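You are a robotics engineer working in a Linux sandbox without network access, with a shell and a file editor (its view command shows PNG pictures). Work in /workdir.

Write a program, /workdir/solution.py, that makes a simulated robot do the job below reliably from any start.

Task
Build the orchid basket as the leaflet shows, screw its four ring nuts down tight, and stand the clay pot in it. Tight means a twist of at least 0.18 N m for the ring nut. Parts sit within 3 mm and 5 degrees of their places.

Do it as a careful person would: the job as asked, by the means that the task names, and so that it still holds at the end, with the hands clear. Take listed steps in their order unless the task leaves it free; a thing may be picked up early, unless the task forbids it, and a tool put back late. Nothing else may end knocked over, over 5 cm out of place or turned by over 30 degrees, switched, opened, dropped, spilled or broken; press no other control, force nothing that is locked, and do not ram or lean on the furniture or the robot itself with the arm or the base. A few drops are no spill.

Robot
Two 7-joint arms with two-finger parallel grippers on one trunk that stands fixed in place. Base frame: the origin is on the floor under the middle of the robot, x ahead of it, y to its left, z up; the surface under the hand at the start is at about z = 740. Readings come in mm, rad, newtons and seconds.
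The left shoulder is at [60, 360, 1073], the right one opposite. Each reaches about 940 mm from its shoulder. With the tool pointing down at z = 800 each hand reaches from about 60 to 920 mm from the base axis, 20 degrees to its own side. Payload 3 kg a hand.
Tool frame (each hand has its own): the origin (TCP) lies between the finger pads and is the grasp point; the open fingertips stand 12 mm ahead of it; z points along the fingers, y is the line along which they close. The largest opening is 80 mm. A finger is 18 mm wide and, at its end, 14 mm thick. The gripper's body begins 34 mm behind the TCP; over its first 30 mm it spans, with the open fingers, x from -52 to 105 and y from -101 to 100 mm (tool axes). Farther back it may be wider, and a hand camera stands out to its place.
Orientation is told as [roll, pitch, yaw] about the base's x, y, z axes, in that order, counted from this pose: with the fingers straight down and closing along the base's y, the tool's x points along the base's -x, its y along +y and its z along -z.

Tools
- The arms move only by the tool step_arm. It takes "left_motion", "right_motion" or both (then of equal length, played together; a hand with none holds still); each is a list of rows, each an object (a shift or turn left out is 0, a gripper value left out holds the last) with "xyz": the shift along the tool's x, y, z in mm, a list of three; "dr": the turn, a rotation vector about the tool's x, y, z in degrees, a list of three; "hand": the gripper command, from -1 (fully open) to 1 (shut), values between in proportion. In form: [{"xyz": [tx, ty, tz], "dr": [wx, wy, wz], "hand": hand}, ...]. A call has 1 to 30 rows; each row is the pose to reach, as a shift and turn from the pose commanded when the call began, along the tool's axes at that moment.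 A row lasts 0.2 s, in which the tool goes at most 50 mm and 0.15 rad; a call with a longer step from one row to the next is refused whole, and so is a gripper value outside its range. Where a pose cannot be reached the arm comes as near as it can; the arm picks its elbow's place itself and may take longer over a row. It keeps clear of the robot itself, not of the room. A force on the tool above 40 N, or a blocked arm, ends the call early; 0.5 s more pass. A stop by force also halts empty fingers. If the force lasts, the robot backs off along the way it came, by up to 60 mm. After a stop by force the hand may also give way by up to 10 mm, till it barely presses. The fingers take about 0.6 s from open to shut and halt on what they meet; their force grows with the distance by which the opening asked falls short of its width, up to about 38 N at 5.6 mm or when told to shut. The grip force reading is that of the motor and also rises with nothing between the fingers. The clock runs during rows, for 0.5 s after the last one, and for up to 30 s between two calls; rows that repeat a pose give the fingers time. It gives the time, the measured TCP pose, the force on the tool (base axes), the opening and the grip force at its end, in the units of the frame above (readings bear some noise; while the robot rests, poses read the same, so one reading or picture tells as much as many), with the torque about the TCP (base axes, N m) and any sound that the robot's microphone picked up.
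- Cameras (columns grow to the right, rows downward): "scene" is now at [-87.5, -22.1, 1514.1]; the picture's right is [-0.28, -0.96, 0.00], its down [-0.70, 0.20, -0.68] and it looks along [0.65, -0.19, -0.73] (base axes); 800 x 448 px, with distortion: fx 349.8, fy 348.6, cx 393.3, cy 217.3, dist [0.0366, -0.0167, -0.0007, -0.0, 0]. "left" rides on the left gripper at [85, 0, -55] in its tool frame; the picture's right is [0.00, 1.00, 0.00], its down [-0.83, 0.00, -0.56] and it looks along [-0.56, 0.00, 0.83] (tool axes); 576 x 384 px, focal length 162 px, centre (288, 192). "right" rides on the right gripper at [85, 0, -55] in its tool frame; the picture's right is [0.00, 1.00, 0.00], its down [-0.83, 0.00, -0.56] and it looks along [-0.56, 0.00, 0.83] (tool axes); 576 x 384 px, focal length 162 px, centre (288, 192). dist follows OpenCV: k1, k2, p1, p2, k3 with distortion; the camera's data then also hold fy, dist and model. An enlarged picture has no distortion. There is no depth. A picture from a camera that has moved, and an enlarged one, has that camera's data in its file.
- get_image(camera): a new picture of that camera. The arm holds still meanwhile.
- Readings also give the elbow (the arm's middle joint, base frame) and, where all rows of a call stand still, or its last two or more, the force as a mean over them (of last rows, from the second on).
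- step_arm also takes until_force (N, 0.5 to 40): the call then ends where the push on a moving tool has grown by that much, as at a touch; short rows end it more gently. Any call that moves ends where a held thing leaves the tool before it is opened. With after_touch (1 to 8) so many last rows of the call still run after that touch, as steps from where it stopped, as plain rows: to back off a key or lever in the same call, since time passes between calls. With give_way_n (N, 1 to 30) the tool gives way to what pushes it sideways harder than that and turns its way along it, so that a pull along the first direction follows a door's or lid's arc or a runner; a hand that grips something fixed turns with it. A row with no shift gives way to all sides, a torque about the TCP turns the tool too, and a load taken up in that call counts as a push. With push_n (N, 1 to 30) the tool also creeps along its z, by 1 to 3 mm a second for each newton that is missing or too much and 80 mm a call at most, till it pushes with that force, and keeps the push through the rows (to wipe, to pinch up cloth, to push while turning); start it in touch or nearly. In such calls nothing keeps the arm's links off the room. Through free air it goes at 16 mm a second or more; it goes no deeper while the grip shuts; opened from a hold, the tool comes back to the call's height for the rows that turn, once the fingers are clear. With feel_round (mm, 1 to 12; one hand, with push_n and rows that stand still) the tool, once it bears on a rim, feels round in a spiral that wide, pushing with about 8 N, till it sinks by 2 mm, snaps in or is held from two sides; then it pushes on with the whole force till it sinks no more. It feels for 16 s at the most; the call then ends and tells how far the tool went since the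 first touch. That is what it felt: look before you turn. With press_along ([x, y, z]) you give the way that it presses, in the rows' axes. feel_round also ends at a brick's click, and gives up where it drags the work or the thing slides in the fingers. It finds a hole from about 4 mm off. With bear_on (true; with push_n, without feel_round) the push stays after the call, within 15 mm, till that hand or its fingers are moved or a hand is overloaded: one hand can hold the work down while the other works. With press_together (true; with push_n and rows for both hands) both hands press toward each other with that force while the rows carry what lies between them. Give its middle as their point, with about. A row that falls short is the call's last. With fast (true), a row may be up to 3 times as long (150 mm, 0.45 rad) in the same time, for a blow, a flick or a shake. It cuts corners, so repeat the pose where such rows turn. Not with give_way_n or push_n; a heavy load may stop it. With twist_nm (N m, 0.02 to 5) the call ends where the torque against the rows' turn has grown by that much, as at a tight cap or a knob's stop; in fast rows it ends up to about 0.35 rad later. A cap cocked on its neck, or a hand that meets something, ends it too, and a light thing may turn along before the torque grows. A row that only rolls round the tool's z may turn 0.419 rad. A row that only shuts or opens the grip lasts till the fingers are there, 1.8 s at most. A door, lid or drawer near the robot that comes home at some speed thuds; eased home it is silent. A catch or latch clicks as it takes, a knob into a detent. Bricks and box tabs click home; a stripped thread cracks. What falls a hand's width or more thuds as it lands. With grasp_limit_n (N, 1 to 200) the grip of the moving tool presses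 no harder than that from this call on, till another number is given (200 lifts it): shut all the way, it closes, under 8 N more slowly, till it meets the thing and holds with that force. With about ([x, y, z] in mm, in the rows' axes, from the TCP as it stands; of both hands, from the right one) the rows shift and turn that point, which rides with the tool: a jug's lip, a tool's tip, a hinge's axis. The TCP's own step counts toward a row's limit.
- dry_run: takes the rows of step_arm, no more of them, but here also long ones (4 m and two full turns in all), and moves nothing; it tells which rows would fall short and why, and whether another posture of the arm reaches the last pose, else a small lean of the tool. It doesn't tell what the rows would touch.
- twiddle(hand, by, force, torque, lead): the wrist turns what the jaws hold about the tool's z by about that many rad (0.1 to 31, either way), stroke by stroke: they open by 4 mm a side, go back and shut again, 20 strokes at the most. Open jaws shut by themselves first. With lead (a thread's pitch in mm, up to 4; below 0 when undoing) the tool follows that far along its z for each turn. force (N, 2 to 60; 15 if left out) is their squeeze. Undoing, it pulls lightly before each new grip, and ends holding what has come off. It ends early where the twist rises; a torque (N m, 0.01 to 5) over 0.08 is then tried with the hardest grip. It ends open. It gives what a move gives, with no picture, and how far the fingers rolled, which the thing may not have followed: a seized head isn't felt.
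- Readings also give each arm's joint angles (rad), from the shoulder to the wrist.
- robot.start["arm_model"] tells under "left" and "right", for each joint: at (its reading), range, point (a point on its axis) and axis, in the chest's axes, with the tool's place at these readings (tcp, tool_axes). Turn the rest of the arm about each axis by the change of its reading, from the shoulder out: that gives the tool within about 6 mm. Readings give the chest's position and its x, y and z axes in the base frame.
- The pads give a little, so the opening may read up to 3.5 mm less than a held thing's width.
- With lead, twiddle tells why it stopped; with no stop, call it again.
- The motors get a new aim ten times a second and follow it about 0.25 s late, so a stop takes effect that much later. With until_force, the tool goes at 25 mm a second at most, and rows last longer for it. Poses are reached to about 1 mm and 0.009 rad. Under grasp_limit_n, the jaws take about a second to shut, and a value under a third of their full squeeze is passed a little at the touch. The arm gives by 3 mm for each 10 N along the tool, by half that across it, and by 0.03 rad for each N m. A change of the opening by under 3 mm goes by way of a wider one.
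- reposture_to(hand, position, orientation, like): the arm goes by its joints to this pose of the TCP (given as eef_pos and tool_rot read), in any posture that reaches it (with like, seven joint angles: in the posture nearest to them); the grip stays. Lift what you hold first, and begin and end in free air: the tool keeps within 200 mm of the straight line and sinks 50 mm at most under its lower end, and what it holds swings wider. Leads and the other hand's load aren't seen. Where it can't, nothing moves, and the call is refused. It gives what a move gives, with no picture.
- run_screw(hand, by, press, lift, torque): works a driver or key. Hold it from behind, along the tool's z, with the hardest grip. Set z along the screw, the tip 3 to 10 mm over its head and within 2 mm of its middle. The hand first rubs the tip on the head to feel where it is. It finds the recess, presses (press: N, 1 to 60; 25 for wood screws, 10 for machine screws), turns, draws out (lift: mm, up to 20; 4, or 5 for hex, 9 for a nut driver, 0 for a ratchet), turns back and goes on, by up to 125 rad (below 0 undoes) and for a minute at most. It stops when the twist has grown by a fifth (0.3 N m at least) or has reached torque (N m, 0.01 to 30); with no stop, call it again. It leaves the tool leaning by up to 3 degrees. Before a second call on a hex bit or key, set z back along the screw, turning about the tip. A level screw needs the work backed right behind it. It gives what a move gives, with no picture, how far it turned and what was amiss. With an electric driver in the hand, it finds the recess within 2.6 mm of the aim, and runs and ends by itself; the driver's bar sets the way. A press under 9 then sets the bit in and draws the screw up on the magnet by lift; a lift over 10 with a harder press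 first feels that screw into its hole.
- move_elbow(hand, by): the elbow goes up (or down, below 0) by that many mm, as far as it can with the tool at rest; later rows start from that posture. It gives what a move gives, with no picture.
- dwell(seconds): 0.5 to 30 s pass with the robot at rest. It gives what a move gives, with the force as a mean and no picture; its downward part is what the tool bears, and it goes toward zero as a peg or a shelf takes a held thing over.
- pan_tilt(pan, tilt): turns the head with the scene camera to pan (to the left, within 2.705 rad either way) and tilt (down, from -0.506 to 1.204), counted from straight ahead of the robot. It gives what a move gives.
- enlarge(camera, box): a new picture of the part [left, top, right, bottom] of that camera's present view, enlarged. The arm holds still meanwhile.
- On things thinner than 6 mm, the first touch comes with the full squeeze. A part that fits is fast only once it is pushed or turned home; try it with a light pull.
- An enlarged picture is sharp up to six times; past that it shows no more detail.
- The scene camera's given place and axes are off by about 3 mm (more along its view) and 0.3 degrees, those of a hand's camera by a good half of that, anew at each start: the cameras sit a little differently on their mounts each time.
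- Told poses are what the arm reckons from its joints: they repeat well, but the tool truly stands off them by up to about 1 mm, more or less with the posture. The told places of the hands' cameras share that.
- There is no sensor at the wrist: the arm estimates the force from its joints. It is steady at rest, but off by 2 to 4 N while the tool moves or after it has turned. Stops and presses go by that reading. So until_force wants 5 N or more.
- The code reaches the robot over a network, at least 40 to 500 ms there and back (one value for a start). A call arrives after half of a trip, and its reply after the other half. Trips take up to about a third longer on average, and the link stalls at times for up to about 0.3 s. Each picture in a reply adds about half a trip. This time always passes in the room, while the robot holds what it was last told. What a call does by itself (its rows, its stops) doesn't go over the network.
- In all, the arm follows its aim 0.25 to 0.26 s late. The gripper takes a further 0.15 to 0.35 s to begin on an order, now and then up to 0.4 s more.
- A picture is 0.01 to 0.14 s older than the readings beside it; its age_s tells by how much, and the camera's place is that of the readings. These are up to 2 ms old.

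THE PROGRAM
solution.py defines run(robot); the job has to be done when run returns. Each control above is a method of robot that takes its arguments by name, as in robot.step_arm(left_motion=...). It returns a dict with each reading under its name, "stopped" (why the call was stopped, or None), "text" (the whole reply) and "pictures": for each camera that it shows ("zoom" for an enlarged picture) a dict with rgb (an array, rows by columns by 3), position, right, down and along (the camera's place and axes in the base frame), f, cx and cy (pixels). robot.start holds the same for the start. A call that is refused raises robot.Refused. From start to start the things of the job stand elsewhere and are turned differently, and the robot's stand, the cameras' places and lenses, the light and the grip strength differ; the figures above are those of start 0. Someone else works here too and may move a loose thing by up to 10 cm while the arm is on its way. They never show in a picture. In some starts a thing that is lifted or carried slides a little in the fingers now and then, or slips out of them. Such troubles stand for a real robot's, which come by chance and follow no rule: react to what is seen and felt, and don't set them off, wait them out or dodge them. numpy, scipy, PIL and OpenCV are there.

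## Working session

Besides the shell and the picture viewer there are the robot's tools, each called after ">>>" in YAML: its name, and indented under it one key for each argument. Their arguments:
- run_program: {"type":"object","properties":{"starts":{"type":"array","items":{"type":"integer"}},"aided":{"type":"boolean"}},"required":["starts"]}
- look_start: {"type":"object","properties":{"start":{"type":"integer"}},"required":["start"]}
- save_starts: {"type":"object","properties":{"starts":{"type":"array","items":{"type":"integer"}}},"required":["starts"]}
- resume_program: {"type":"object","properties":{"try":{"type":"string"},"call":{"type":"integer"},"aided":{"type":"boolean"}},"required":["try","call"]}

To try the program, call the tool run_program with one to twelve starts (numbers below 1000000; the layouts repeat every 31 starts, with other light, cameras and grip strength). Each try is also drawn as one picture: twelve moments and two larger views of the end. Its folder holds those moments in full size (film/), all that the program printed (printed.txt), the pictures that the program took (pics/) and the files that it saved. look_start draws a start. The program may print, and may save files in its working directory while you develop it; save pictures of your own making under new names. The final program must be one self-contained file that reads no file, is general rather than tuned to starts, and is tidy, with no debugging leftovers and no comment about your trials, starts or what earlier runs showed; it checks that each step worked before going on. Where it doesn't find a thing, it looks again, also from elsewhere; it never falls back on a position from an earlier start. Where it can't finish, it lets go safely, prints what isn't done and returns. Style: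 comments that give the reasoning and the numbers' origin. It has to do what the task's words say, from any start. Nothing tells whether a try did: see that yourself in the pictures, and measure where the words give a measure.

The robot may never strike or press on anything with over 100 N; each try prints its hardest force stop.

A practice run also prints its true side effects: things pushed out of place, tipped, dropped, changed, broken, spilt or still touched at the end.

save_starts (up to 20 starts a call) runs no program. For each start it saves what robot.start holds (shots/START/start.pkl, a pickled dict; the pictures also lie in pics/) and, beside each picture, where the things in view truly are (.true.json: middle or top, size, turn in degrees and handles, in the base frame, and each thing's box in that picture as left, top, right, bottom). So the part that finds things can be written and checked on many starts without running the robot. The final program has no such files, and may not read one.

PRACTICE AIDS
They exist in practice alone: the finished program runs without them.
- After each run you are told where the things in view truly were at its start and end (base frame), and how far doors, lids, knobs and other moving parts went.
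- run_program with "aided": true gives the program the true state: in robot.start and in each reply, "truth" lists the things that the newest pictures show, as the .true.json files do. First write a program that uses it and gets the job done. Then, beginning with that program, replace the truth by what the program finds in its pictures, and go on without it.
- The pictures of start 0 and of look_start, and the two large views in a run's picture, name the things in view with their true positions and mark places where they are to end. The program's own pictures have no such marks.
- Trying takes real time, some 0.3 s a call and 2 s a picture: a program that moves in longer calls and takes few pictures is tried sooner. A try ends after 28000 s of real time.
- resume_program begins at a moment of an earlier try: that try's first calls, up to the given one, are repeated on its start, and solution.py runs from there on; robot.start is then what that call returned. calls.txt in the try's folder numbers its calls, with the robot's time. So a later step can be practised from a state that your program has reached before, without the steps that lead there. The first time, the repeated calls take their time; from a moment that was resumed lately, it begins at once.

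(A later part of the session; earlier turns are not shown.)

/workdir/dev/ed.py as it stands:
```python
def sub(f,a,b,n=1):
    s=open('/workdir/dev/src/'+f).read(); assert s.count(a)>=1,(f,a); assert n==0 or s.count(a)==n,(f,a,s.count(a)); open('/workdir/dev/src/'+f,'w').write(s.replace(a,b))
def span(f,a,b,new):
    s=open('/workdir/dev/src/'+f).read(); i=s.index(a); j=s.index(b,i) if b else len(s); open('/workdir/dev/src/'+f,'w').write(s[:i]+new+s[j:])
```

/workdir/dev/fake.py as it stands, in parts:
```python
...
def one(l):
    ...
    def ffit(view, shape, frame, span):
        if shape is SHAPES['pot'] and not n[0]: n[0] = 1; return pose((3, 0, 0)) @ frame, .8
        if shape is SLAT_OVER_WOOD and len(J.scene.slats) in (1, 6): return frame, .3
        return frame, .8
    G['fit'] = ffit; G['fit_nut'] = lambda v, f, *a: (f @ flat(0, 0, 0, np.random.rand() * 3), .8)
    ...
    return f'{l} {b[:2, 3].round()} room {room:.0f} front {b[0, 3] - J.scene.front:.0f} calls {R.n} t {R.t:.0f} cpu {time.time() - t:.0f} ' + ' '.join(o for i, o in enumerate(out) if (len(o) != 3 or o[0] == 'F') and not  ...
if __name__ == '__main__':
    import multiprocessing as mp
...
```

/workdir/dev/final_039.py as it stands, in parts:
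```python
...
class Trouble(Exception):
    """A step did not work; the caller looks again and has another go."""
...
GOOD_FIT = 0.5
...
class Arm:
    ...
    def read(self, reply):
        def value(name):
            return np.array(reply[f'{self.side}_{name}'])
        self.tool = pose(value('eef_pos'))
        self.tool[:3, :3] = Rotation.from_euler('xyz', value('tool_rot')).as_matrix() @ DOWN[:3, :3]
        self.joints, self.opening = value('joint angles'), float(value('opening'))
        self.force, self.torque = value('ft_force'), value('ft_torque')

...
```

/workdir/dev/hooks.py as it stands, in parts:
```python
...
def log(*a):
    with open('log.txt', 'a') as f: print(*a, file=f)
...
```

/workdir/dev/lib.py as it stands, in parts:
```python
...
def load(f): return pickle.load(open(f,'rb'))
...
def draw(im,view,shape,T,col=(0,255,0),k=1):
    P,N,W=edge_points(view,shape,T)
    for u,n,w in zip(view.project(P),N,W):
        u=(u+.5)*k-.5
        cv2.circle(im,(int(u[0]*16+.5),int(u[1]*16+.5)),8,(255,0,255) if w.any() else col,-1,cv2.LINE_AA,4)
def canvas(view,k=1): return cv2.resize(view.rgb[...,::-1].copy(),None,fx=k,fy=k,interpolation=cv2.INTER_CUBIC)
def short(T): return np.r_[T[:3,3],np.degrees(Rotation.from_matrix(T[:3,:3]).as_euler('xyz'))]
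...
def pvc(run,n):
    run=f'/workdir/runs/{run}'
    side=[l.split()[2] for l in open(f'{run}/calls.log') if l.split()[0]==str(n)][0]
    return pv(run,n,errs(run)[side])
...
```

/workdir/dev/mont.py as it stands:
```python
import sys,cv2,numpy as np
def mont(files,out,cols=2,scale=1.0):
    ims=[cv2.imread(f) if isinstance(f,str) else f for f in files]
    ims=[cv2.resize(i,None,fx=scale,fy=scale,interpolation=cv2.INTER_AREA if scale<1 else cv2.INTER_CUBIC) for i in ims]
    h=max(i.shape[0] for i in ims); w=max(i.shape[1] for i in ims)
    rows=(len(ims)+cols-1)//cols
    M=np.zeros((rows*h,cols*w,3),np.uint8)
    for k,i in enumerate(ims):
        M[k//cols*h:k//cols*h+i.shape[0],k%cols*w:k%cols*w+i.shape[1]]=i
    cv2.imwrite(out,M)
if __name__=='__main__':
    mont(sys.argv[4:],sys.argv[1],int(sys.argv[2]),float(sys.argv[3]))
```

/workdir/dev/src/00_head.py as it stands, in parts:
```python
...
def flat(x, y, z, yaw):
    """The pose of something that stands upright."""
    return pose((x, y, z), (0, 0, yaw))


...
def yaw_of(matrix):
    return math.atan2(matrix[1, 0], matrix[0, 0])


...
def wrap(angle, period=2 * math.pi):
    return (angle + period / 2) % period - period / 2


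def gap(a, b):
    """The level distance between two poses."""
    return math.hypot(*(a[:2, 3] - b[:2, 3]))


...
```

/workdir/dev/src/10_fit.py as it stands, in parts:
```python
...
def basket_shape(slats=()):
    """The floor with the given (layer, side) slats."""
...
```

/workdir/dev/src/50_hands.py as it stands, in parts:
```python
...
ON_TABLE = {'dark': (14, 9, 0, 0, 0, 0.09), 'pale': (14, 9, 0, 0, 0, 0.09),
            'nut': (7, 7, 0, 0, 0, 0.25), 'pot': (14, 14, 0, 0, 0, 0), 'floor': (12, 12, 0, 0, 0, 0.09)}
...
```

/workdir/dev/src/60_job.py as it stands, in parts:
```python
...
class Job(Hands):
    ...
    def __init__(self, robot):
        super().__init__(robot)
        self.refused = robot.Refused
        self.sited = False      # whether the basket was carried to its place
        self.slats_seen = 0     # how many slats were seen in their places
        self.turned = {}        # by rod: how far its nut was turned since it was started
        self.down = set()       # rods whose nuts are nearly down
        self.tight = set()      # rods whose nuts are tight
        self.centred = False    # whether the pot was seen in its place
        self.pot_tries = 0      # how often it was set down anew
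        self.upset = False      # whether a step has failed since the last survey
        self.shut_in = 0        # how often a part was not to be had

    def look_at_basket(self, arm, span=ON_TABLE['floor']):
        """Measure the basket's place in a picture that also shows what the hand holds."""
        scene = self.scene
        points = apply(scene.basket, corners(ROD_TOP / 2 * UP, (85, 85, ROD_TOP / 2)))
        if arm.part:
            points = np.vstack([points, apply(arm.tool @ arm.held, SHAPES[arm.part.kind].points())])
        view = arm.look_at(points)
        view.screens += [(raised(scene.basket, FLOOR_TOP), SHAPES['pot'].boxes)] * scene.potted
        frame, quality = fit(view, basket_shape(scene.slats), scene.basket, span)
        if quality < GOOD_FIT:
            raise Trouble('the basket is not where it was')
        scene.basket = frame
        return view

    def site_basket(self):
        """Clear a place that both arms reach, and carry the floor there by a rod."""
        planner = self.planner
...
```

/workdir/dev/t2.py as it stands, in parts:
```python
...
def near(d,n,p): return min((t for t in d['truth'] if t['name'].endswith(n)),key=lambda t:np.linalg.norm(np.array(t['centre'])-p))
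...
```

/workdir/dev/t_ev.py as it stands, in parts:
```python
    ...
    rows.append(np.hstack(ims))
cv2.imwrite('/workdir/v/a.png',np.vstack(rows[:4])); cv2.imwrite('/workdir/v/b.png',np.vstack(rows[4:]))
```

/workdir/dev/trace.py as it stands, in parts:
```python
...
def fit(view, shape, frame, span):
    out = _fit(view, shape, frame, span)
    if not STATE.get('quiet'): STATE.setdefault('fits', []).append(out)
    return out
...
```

```bash
cd /workdir/dev; export OMP_NUM_THREADS=1 OPENBLAS_NUM_THREADS=1; cat src/10_fit.py
```

```text
# ---------------------------------------------------------------- shapes
def corners(middle, half):
    return np.array(list(itertools.product((-1, 1), repeat=3))) * half + middle


def circle(radius, middle, count=24):
    angle = np.linspace(0, 2 * math.pi, count + 1)
    return radius * np.stack([np.cos(angle), np.sin(angle), 0 * angle], 1) + middle


def lathe(profile, middle=(0, 0, 0), count=24):
    """Points of a round body, from its (radius, height) pairs."""
    return np.vstack([circle(r, z * UP + middle, count) for r, z in profile])


# How the tones (brightness, yellow, red) change on the way out over an outline.
ANY, WARM, PALE, SHADED = (0, 0, 0), (0, -1, 0), (-0.7, -1, 0), (1, 0, 0)
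BEVEL = 1.5     # of the wooden parts' edges


class Shape:
    """What a camera sees of a thing, in the thing's own frame.

    bodies: (corner points, tones) of convex bodies, whose outlines are edges.
    lines: rims that are seen from all sides.  rings: (middle line, tube radius).
    creases: (ends, normal of the face beneath), edges only while that face is seen.
    boxes: (middle, half sizes) of what hides the edges behind it.
    """

    def __init__(self):
        self.bodies, self.lines, self.rings, self.creases, self.boxes = [], [], [], [], []

    def add_wood(self, middle, half, tones=ANY):
        self.bodies.append((np.vstack([corners(middle, half - BEVEL * (1 - axis))
                                       for axis in np.eye(3)]), tones))
        top = corners(middle, np.subtract(half, BEVEL / 2))
        self.creases += [(top[[1, 3]], (-1, 0, 0)), (top[[5, 7]], (1, 0, 0)),
                         (top[[1, 5]], (0, -1, 0)), (top[[3, 7]], (0, 1, 0))]
        self.boxes.append((middle, np.subtract(half, BEVEL * 2 / 3)))
        return self

    def points(self):
        return np.vstack([body for body, _ in self.bodies] + [line for line, _ in self.rings])


def slat_shape(tones, ends=True):
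    """A slat about its middle; its holes of 6.8 mm are chamfered to 9.  Without its
    ends, only its holes and its long upper edges are left."""
    shape = Shape().add_wood((0, 0, 0), SLAT, tones)
    if not ends:
        edges = corners((0, 0, 0), SLAT - (BEVEL, 0, BEVEL))
        shape.bodies, shape.creases, shape.lines = [], [], [edges[[1, 5]], edges[[3, 7]]]
    for x in (-PITCH, PITCH):
        shape.lines.append(circle(4.5, (x, 0, SLAT[2])))
        shape.bodies.append((circle(3.4, (x, 0, SLAT[2] - 1.1)), SHADED))
    return shape


# A fallen nut rests on the shoulder of its base and the top of its ring.  This is its
# pose over the table under the ring's middle, with x toward the top of the ring.
SLUMP = 0.224
LYING = pose((0, 0, WIRE + RING * math.sin(SLUMP)), (0, math.pi / 2 + SLUMP, 0)) \
    @ flat(0, 0, -RING_AT, math.pi / 2)


def nut_shape(frame):
    """A ring nut at a pose of the middle of its base, with the ring in its xz plane."""
    shape = Shape()
    base = [(FOOT, 0), (FOOT, 7.4), (7.15, 12)]
    shape.bodies.append((apply(frame, lathe(base, count=32)), WARM))
    shape.lines += [apply(frame, circle(radius, height * UP)) for radius, height in base[1:]]
    ring = apply(frame, circle(RING, (0, 0, 0), 40)[:, [0, 2, 1]] + RING_AT * UP)
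    shape.rings.append((ring, WIRE))
    turned = np.rint(np.abs(frame[:3, :3]))
    shape.boxes += [(at, turned @ (2.1, 2.4, 2.1)) for at in ring[1::2]]
    shape.boxes += [(apply(frame, 4 * UP), turned @ half)
                    for half in ((6.5, 6.5, 4), (8.8, 3.5, 3.4), (3.5, 8.8, 3.4))]
    return shape


def pot_shape():
    """The pot over the middle of its foot: a cone with a collar, 5 mm thick."""
    shape = Shape()
    collar = [(POT_RADIUS - 1, 71), (POT_RADIUS, POT_HEIGHT)]
    shape.bodies += [(lathe([(34, 0), (44.5, 71)], count=48), WARM),
                     (lathe(collar, count=48), WARM)]
    shape.lines += [circle(r, POT_HEIGHT * UP, 48) for r in (POT_RADIUS, POT_RADIUS - 5)]
    shape.boxes += [((0, 0, 81), half) for half in ((44, 20, 8), (34, 34, 8), (20, 44, 8))]
    shape.boxes += [((0, 0, 36), (23, 23, 36))]
    return shape


def slat_place(layer, side):
    """Where a slat belongs, in the basket's frame (x along the runners)."""
    height = 16 * layer + 24
    if layer % 2:
        return flat(0, side * PITCH, height, 0)
    return flat(side * PITCH, 0, height, math.pi / 2)


def basket_shape(slats=()):
    """The floor with the given (layer, side) slats."""
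    shape = Shape()
    for y in (-PITCH, PITCH):
        shape.add_wood((0, y, SLAT[2]), SLAT)
    for x in (-39, -13, 13, 39):
        shape.add_wood((x, 0, FLOOR_TOP - 4), (9, 75, 4))
    for layer, side in slats:
        shape.add_wood(slat_place(layer, side)[:3, 3], SLAT[[0, 1, 2] if layer % 2 else [1, 0, 2]])
    for rod in RODS:
        shape.bodies.append((lathe([(3, 15), (3, ROD_TOP - 1), (2, ROD_TOP)], rod, 16), WARM))
    return shape


def hand_boxes(opening):
    """The fingers and the gripper's body in the tool frame, as (middle, half sizes)."""
    boxes = [((0, 0, -72.5), (21, 103, 39.5))]
    for side in (-1, 1):
        boxes += [((0, side * (opening / 2 + 7.25), 2), (9.5, 7.25, 10)),
                  ((0, side * (opening / 2 + 10.5), -14), (10.5, 10.5, 6)),
                  ((0, side * (opening / 2 + 13.5), -27), (11.5, 13.5, 7))]
    return boxes


# ---------------------------------------------------------------- pictures
class View:
    """A picture with its camera, and what is known to stand in its way."""

    def __init__(self, picture, screens=()):
        self.eye = np.array(picture['position'], float)
        self.axes = np.array([picture[name] for name in ('right', 'down', 'along')], float)
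        self.focal = picture['f']
        self.centre = np.array([picture['cx'], picture['cy']]) - 0.5
        self.screens = list(screens)        # (pose, boxes)
        self.rgb = picture['rgb']
        # In logarithms, shade moves the brightness only and a colour cast is an offset.
        red, green, blue = cv2.split(np.log(
            cv2.GaussianBlur(self.rgb.astype(np.float32), (0, 0), 0.7) + 12))
        self.tones = np.dstack([(red + green + blue) / 3, (red + green) / 2 - blue, red - green])
        self.size = np.array(self.rgb.shape[1::-1])

    def project(self, points):
        local = (points - self.eye) @ self.axes.T
        return self.centre + self.focal * local[..., :2] / np.maximum(local[..., 2:], 1)

    def point(self, pixel, height):
        """Where the sight line through a pixel crosses a height."""
        ray = np.append((np.asarray(pixel) - self.centre) / self.focal, 1) @ self.axes
        return self.eye + ray * (height - self.eye[2]) / ray[2]

    def shows(self, points, screens=()):
        """Which points lie in the picture with no known box in front of them."""
        pixels = self.project(points)
        seen = ((pixels > 3) & (pixels < self.size - 4)).all(-1)
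        for frame, boxes in list(screens) + self.screens:
            back = inverse(frame)
            middle, half = (np.array(column, float) for column in zip(*boxes))
            start = apply(back, points)[:, None] - middle
            way = apply(back, self.eye) - middle - start + 1e-9
            reach = (half - 0.3) / np.abs(way)     # shrunk: a box's own edges stay seen
            enter, leave = (-start / way - reach).max(2), (-start / way + reach).min(2)
            seen &= ~((enter < leave) & (leave > 0) & (enter < 1)).any(1)
        return seen


def sample(image, pixels, border=cv2.BORDER_REPLICATE):
    return cv2.remap(image, pixels.astype(np.float32), None, cv2.INTER_LINEAR, borderMode=border)


def edge_points(view, shape, frame):
    """Points on the shape's visible edges, their normals in the picture, their tones."""
    curves = [(apply(frame, line), ANY) for line in shape.lines]
    eye = apply(inverse(frame), view.eye)
    curves += [(apply(frame, ends), ANY) for ends, normal in shape.creases
               if (eye - ends[0]) @ normal > 0.15 * np.linalg.norm(eye - ends.mean(0))]
    for body, tones in shape.bodies:
        body = apply(frame, body)
        hull = cv2.convexHull(view.project(body).astype(np.float32), returnPoints=False)[:, 0]
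        curves.append((body[np.append(hull, hull[0])], tones))
    for line, radius in shape.rings:
        line = apply(frame, line)
        out = np.cross(np.gradient(line, axis=0), line - view.eye)
        out *= radius / np.linalg.norm(out, axis=1, keepdims=True)
        curves += [(line + out, WARM), ((line - out)[::-1], WARM)]
    lengths = [np.hypot(*np.diff(view.project(curve), axis=0).T) for curve, _ in curves]
    # Some 400 points are plenty; closer than 2 px they tell nothing new.
    spacing = np.clip(sum(min(length.sum(), 1000) for length in lengths) / 400, 2, 8)
    points, normals, signs = [], [], []
    for (curve, tones), length in zip(curves, lengths):
        run = np.append(0, np.cumsum(length))
        at = np.linspace(0, run[-1], 2 * int(min(run[-1] / spacing, 300) + 4) + 1)[1::2]
        part = np.clip(np.searchsorted(run, at) - 1, 0, len(length) - 1)
        share = (at - run[part]) / (length[part] + 1e-9)
        points.append(curve[part] + share[:, None] * (curve[part + 1] - curve[part]))
        along = np.diff(view.project(curve), axis=0)[part] / (length[part, None] + 1e-9)
        normals.append(along[:, ::-1] * (1, -1))
        signs.append(np.tile(tones, (len(at), 1)))
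    points, normals, signs = np.vstack(points), np.vstack(normals), np.vstack(signs)
    seen = view.shows(points, [(frame, shape.boxes)])
    return points[seen], normals[seen], signs[seen]


class Edges:
    """The picture's edges near a shape's own, searched along the normals."""

    def __init__(self, view, shape, frame, span):
        points, normals, signs = edge_points(view, shape, frame)
        self.count = len(points)
        if self.count < 12:
            return
        # Pixels along the normal for each mm and rad about the shape's own axes.
        depth = (points - view.eye) @ view.axes[2]
        slant = ((view.project(points) - view.centre) * normals).sum(1) / view.focal
        pull = np.column_stack([normals, -slant]) @ view.axes * (view.focal / depth)[:, None]
        pull = pull @ frame[:3, :3]
        self.rates = np.hstack([pull, np.cross(apply(inverse(frame), points), pull)])
        self.spread = np.linalg.norm(self.rates * span, axis=1)
        # Long edges leave a shape free to slide along them, so the few points that hold
        # it that way count more: half of the weight goes by leverage.
        moved = self.rates * span
        leverage = (moved @ np.linalg.inv(moved.T @ moved + np.eye(6)) * moved).sum(1) + 1e-9
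        self.weights = (leverage / leverage.sum() + 1 / self.count) / 2
        self.reach = int(min(self.spread.max() * 1.3, 90)) + 5
        self.steps = np.arange(-self.reach, self.reach + 0.25, 0.5)
        pixels = view.project(points)[:, None] + normals[:, None] * self.steps[:, None]
        along = normals[:, None, ::-1] * (1.2, -1.2)
        tones = sum(sample(view.tones, pixels + k * along) for k in (-1, 0, 1)) / 3
        change = np.zeros_like(tones)
        change[:, 2:-2] = tones[:, 4:] - tones[:, :-4]
        # Colour counts more than brightness, which shadows and highlights change too.
        size = np.linalg.norm(change * (1, 1.5, 2), axis=2)
        # Grain makes about 0.02 over these 2 px, a real edge 0.1 and more.
        strength = size ** 2 / (size ** 2 + 0.07 ** 2)
        expected = np.clip(0.55 + (change * signs[:, None]).sum(2) / 0.1, 0.25, 1)
        strength = np.where(signs.any(1)[:, None], strength * expected, strength)
        strength *= size >= ndimage.maximum_filter1d(size, 5, axis=1)
        best = np.argsort(-strength, axis=1)[:, :min(12, 2 + self.reach // 2)]
        self.at, self.strength = self.steps[best], np.take_along_axis(strength, best, 1)

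    def match(self, moves, width):
        """For each move and edge point: how well an edge agrees, and where it lies."""
        agree = self.strength[:, None] * np.exp(
            -0.5 * ((self.steps[:, None] - self.at[:, None]) / width) ** 2)
        rows = np.arange(self.count)
        cell = np.clip(np.rint((moves @ self.rates.T + self.reach) * 2).astype(int),
                       0, len(self.steps) - 1)
        return agree.max(2)[rows, cell], self.at[rows, agree.argmax(2)[rows, cell]]

    def score(self, moves, width):
        return self.match(moves, width)[0] @ self.weights

    def settle(self, moves, span, widths):
        """Least squares toward the edges that agree, in ever narrower windows."""
        prior = np.diag(1 / np.maximum(span, 1e-6) ** 2)
        for width in widths:
            weight, at = self.match(moves, width)
            weighted = weight[:, :, None] * self.rates
            moves = np.linalg.solve(self.rates.T @ weighted + 4 * prior,
                                    (weighted * at[:, :, None]).sum(1)[..., None])[..., 0]
        return moves


def fit(view, shape, frame, span):
    """The pose near frame at which the shape's edges meet the picture's, and the
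    share of them that do.  span: how far to search along and about its own axes."""
    span = np.array(span, float)
    edges = Edges(view, shape, frame, span)
    if edges.count < 12:
        return frame, 0.0
    moves = np.random.default_rng(0).uniform(-1, 1, (2500, 6)) * span
    width = max(1.5, 0.12 * np.median(edges.spread))
    moves = moves[np.argsort(-edges.score(moves, width))[:30]]
    moves = edges.settle(moves, span, np.geomspace(1.3 * width, 1.3, 5))
    move = moves[edges.score(moves, 1.3).argmax()]
    frame = frame @ pose(move[:3], move[3:])
    # Outlines change as the shape moves, so they are drawn anew for the last step.
    edges = Edges(view, shape, frame, span / 20)
    if edges.count < 12:
        return frame, 0.0
    moves = edges.settle(np.zeros((1, 6)), span, (2, 1.5, 1, 1))
    return frame @ pose(moves[0, :3], moves[0, 3:]), float(edges.score(moves, 1.3)[0])
```

```bash
cd /workdir/dev; export OMP_NUM_THREADS=1 OPENBLAS_NUM_THREADS=1; cat > t_q.py <<'E'
from lib import *
def state(run,n):
    ks=sorted(int(os.path.basename(f)[2:-4]) for f in glob.glob(f'/workdir/runs/{run}/st*.pkl')); k=max(k for k in ks if k<n)
    return load(f'/workdir/runs/{run}/st{k}.pkl')['scene']
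if __name__=='__main__':
    ims=[]
    for run,n in (('040_start192',239),('040_start192',251),('040_start195',262),('040_start192',160)):
        v,T,tr=pvc(run,n); S=state(run,n); sh=basket_shape(S['slats']); f,q=fit(v,sh,S['basket'],ON_TABLE['floor'])
        im=canvas(v,1.35); draw(im,v,sh,f,k=1.35); c=np.zeros((520,780,3),np.uint8); c[:im.shape[0],:im.shape[1]]=im[:520,:780]; cv2.putText(c,f'{run[-3:]} {n} q {q:.2f}',(5,20),0,.6,(0,255,0),2); ims.append(c)
    cv2.imwrite('/workdir/v/a.png',np.vstack([np.hstack(ims[:2]),np.hstack(ims[2:])]))
E
python t_q.py
```

```text
(no output)
```

View /workdir/v/a.png

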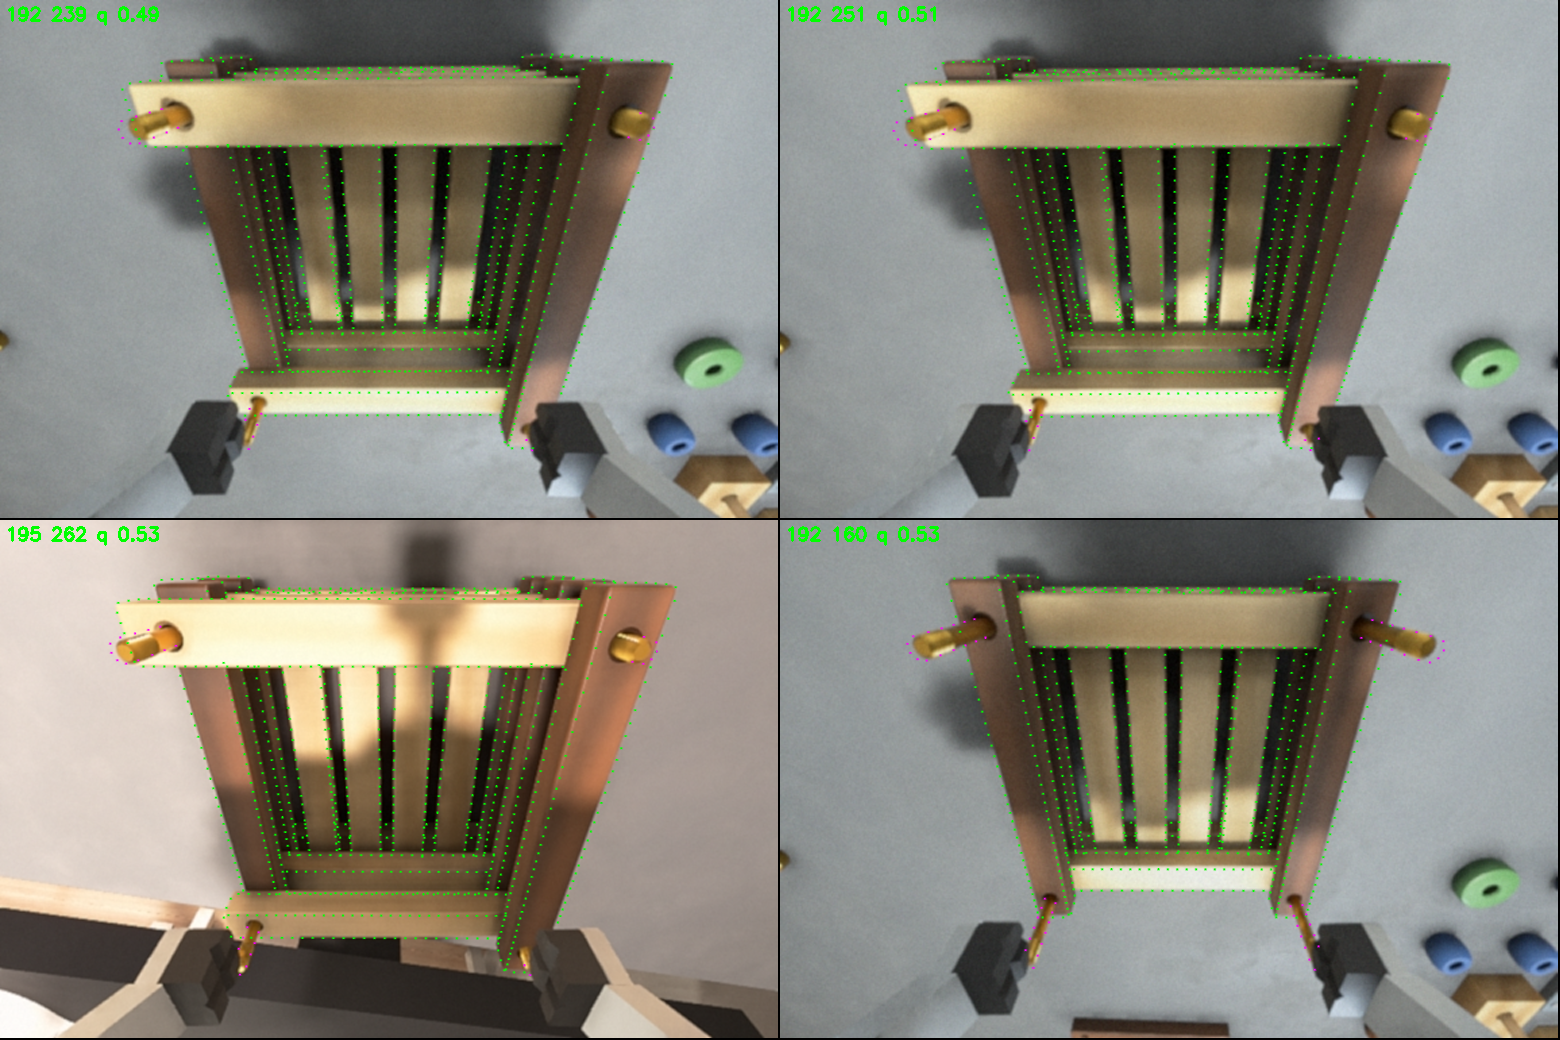

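```bash
cd /workdir/dev; export OMP_NUM_THREADS=1 OPENBLAS_NUM_THREADS=1; cat > t_q2.py <<'E'
from t_q import *
import multiprocessing as mp,re
def one(a):
    run,n=a; v,T,tr=pvc(run,n); S=state(run,n)
    if S['potted']: return None
    sh=basket_shape(S['slats']); f,q=fit(v,sh,S['basket'],ON_TABLE['floor']); rng=np.random.default_rng(n); out=[]
    for k in range(6):
        ang=rng.uniform(0,6.28) if k%2 else rng.integers(4)*math.pi/2; d=rng.uniform(18,100)
        g=f@flat(d*math.cos(ang),d*math.sin(ang),0,0 if k<4 else rng.uniform(-.5,.5)); h,qq=fit(v,sh,g,ON_TABLE['floor'])
        if gap(h,f)>3: out.append((qq,gap(h,g),abs(wrap(yaw_of(h)-yaw_of(g))),gap(h,f),len(S['slats'])))
    return q,gap(f,S['basket']),abs(wrap(yaw_of(f)-yaw_of(S['basket']))),len(S['slats']),out,run,n
jobs=[]
for f in sorted(glob.glob('/workdir/runs/040_*/log.txt')):
    run=f.split('/')[-2]; L=[l.split() for l in open(f)]; cal=max(int(w[0]) for w in L if len(w)>1 and w[1]=='calibrate')
    jobs+=[(run,int(w[0])) for w in L if len(w)>2 and w[1]=='look_at_basket' and int(w[0])>cal]
with mp.Pool(2) as p: R=[r for r in p.map(one,jobs) if r]
pickle.dump(R,open('/workdir/v/q2.pkl','wb'))
T=np.array([r[:4] for r in R]); F=np.array([o for r in R for o in r[4]])
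print('true',len(T),np.percentile(T[:,0],[0,1,5,50]),'shift',np.percentile(T[:,1],[50,90,99,100]),'turn',np.percentile(T[:,2],[50,90,99,100]))
for lo,hi in ((0,0),(1,3),(4,6),(7,9),(10,10)):
    t=T[(T[:,3]>=lo)&(T[:,3]<=hi)]; f=F[(F[:,4]>=lo)&(F[:,4]<=hi)]; near=f[f[:,1]<4]
    print(lo,hi,'true min/5%',np.percentile(t[:,0],[0,5]),'false 50/95/99/max',np.percentile(f[:,0],[50,95,99,100]),'n',len(f),'false near prior max',near[:,0].max().round(2),len(near))
E
time python t_q2.py
```

```text
true 452 [0.19 0.25 0.39 0.66] shift [ 0.69  3.74 13.49 14.97] turn [0.   0.03 0.11 0.13]
0 0 true min/5% [0.54 0.55] false 50/95/99/max [0.23 0.32 0.33 0.33] n 78 false near prior max 0.32 10
1 3 true min/5% [0.49 0.56] false 50/95/99/max [0.26 0.45 0.52 0.55] n 436 false near prior max 0.55 53
4 6 true min/5% [0.45 0.52] false 50/95/99/max [0.25 0.43 0.49 0.56] n 432 false near prior max 0.56 48
7 9 true min/5% [0.48 0.52] false 50/95/99/max [0.27 0.47 0.51 0.55] n 432 false near prior max 0.49 60
10 10 true min/5% [0.19 0.29] false 50/95/99/max [0.3  0.47 0.57 0.69] n 1331 false near prior max 0.52 134
real	6m19.790s
user	11m59.688s
sys	0m24.217s
```

```bash
cd /workdir/dev; export OMP_NUM_THREADS=1 OPENBLAS_NUM_THREADS=1; cat src/*.py | cmp - final_039.py && echo "src = verified file"; cat > t_e.py <<'E'
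from ed import *
f='src/60_job.py'
s=open(f).read()
a="""        self.shut_in = 0        # how often a part was not to be had
"""
assert s.count(a)==1
s=s.replace(a,a+"""        self.least_fit = GOOD_FIT   # what a close look at the basket has to explain
""")
a="""        frame, quality = fit(view, basket_shape(scene.slats), scene.basket, span)
        if quality < GOOD_FIT:
            raise Trouble('the basket is not where it was')
"""
assert s.count(a)==1
s=s.replace(a,"""        frame, quality = fit(view, basket_shape(scene.slats), scene.basket, span)
        if quality < self.least_fit:
            # In deep shade even a true fit can just fall short.  The survey that follows
            # shows whether the basket has moved, and after that a little less will do.
            if quality > GOOD_FIT - 0.1:
                self.least_fit = quality - 0.03
            raise Trouble('the basket is not where it was')
""")
open(f,'w').write(s)
E
python t_e.py; cat src/*.py | diff final_039.py -
sed 's/        return frame, .8$/        return frame, (.45 if len(J.scene.slats) >= 6 and span is ON_TABLE["floor"] else .8)/' fake.py > t_fake2.py; python t_fake2.py 3 9 | cut -c1-260; python fake.py 0 17 | cut -c1-200
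```

```text
src = verified file
1961a1962
>         self.least_fit = GOOD_FIT   # what a close look at the basket has to explain
1972c1973,1977
<         if quality < GOOD_FIT:
---
>         if quality < self.least_fit:
>             # In deep shade even a true fit can just fall short.  The survey that follows
>             # shows whether the basket has moved, and after that a little less will do.
>             if quality > GOOD_FIT - 0.1:
>                 self.least_fit = quality - 0.03
3 [520. -15.] room 60 front 237 calls 510 t 815 cpu 13 dal* nur* flr* [Trying again: the basket is not where it was] par* par* pot0.3/15 pot0.0/4 [The basket is built.]
9 [445.  45.] room 60 front 162 calls 517 t 833 cpu 13 dar* flr* [Trying again: the basket is not where it was] par* dal* dal* nur* pot0.7/37 pot0.0/4 [The basket is built.]
0 [430. -75.] room 60 front 145 calls 536 t 837 cpu 7 dar* nur* nul* nur* flr* dal* DRAG pot0.6/22 pot0.0/4 [The basket is built.]
17 [430. -15.] room 60 front 147 calls 539 t 863 cpu 7 dar* dar* flr* par* DRAG DRAG nur* pot0.7/33 pot0.0/4 [The basket is built.]
```

```bash
cd /workdir/dev; cat src/00_head.py; grep -nEi "trial|start [0-9]|earlier|batch|debug|TODO|truth|open\(|pickle|layout" src/*.py
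```

```text
"""Build the orchid basket: ten slats on four rods, four ring nuts, the clay pot.

The hand cameras survey the table, and every part is found by fitting the edges of
its known shape to a picture.  The basket floor is first carried to a place that
both arms reach.  Each part is then looked at again just before it is picked up,
and measured in the hand, in one picture with the rods, just before it is put on.

Lengths are in mm and angles in rad.  A pose is a 4 x 4 matrix.
"""
import copy
import functools
import itertools
import math

import cv2
import numpy as np
from scipy import ndimage
from scipy.spatial.transform import Rotation

# ---------------------------------------------------------------- the kit's sizes
TABLE = 740.0               # height of the work surface, from the task
SLAT = np.array([80.0, 9.0, 8.0])   # half sizes of a slat, and of a floor runner
PITCH = 66.0                # rods and slat holes lie this far from the middle
FLOOR_TOP = 24.0            # runner (16) and boards (8)
ROD_TOP = 105.0             # rod tips over the table
STACK_TOP = 96.0            # runner and five layers of 16: where the nuts seat
NUT_HEIGHT, RING_AT = 42.0, 25.5    # a nut, and its ring's middle over its base
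RING, WIRE, FOOT = 12.8, 2.9, 9.85  # radii of a nut's ring, its wire and its base
POT_HEIGHT, POT_RADIUS = 90.0, 50.0
# The leaflet's order, bottom to top.  Dark slats lie along the floor boards.
LAYERS = ('dark', 'pale', 'dark', 'pale', 'dark')
RODS = PITCH * np.array([[1, 1, 0], [1, -1, 0], [-1, -1, 0], [-1, 1, 0]])
UP = np.array([0.0, 0.0, 1.0])


class Trouble(Exception):
    """A step did not work; the caller looks again and has another go."""


class NoPath(Trouble):
    """An arm cannot get to where it is wanted."""


class NoGrasp(Trouble):
    """No part of the kind that is wanted is both seen and to be got at."""


# ---------------------------------------------------------------- poses
def pose(xyz=(0, 0, 0), turn=(0, 0, 0)):
    """The pose of a shift and a rotation vector."""
    matrix = np.eye(4)
    matrix[:3, :3] = Rotation.from_rotvec(turn).as_matrix()
    matrix[:3, 3] = xyz
    return matrix


def flat(x, y, z, yaw):
    """The pose of something that stands upright."""
    return pose((x, y, z), (0, 0, yaw))


def apply(matrix, points):
    return np.asarray(points, float) @ matrix[:3, :3].T + matrix[:3, 3]


def inverse(matrix):
    return np.linalg.inv(matrix)


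def yaw_of(matrix):
    return math.atan2(matrix[1, 0], matrix[0, 0])


def turn_of(matrix):
    return Rotation.from_matrix(matrix[:3, :3]).as_rotvec()


def wrap(angle, period=2 * math.pi):
    return (angle + period / 2) % period - period / 2


def gap(a, b):
    """The level distance between two poses."""
    return math.hypot(*(a[:2, 3] - b[:2, 3]))


def is_near(a, b, mm, rad):
    error = inverse(a) @ b
    return np.linalg.norm(error[:3, 3]) < mm and np.linalg.norm(turn_of(error)) < rad
```

```bash
cd /workdir; cat dev/src/*.py > solution.py; cp solution.py dev/final_041.py; python -c "import ast;ast.parse(open('solution.py').read())"; awk 'length>115' solution.py | wc -l; md5sum solution.py; wc -l solution.py
```

```text
0
e98101bef7c6bc8eb8e984bc5cb25fcf  solution.py
2425 solution.py
```

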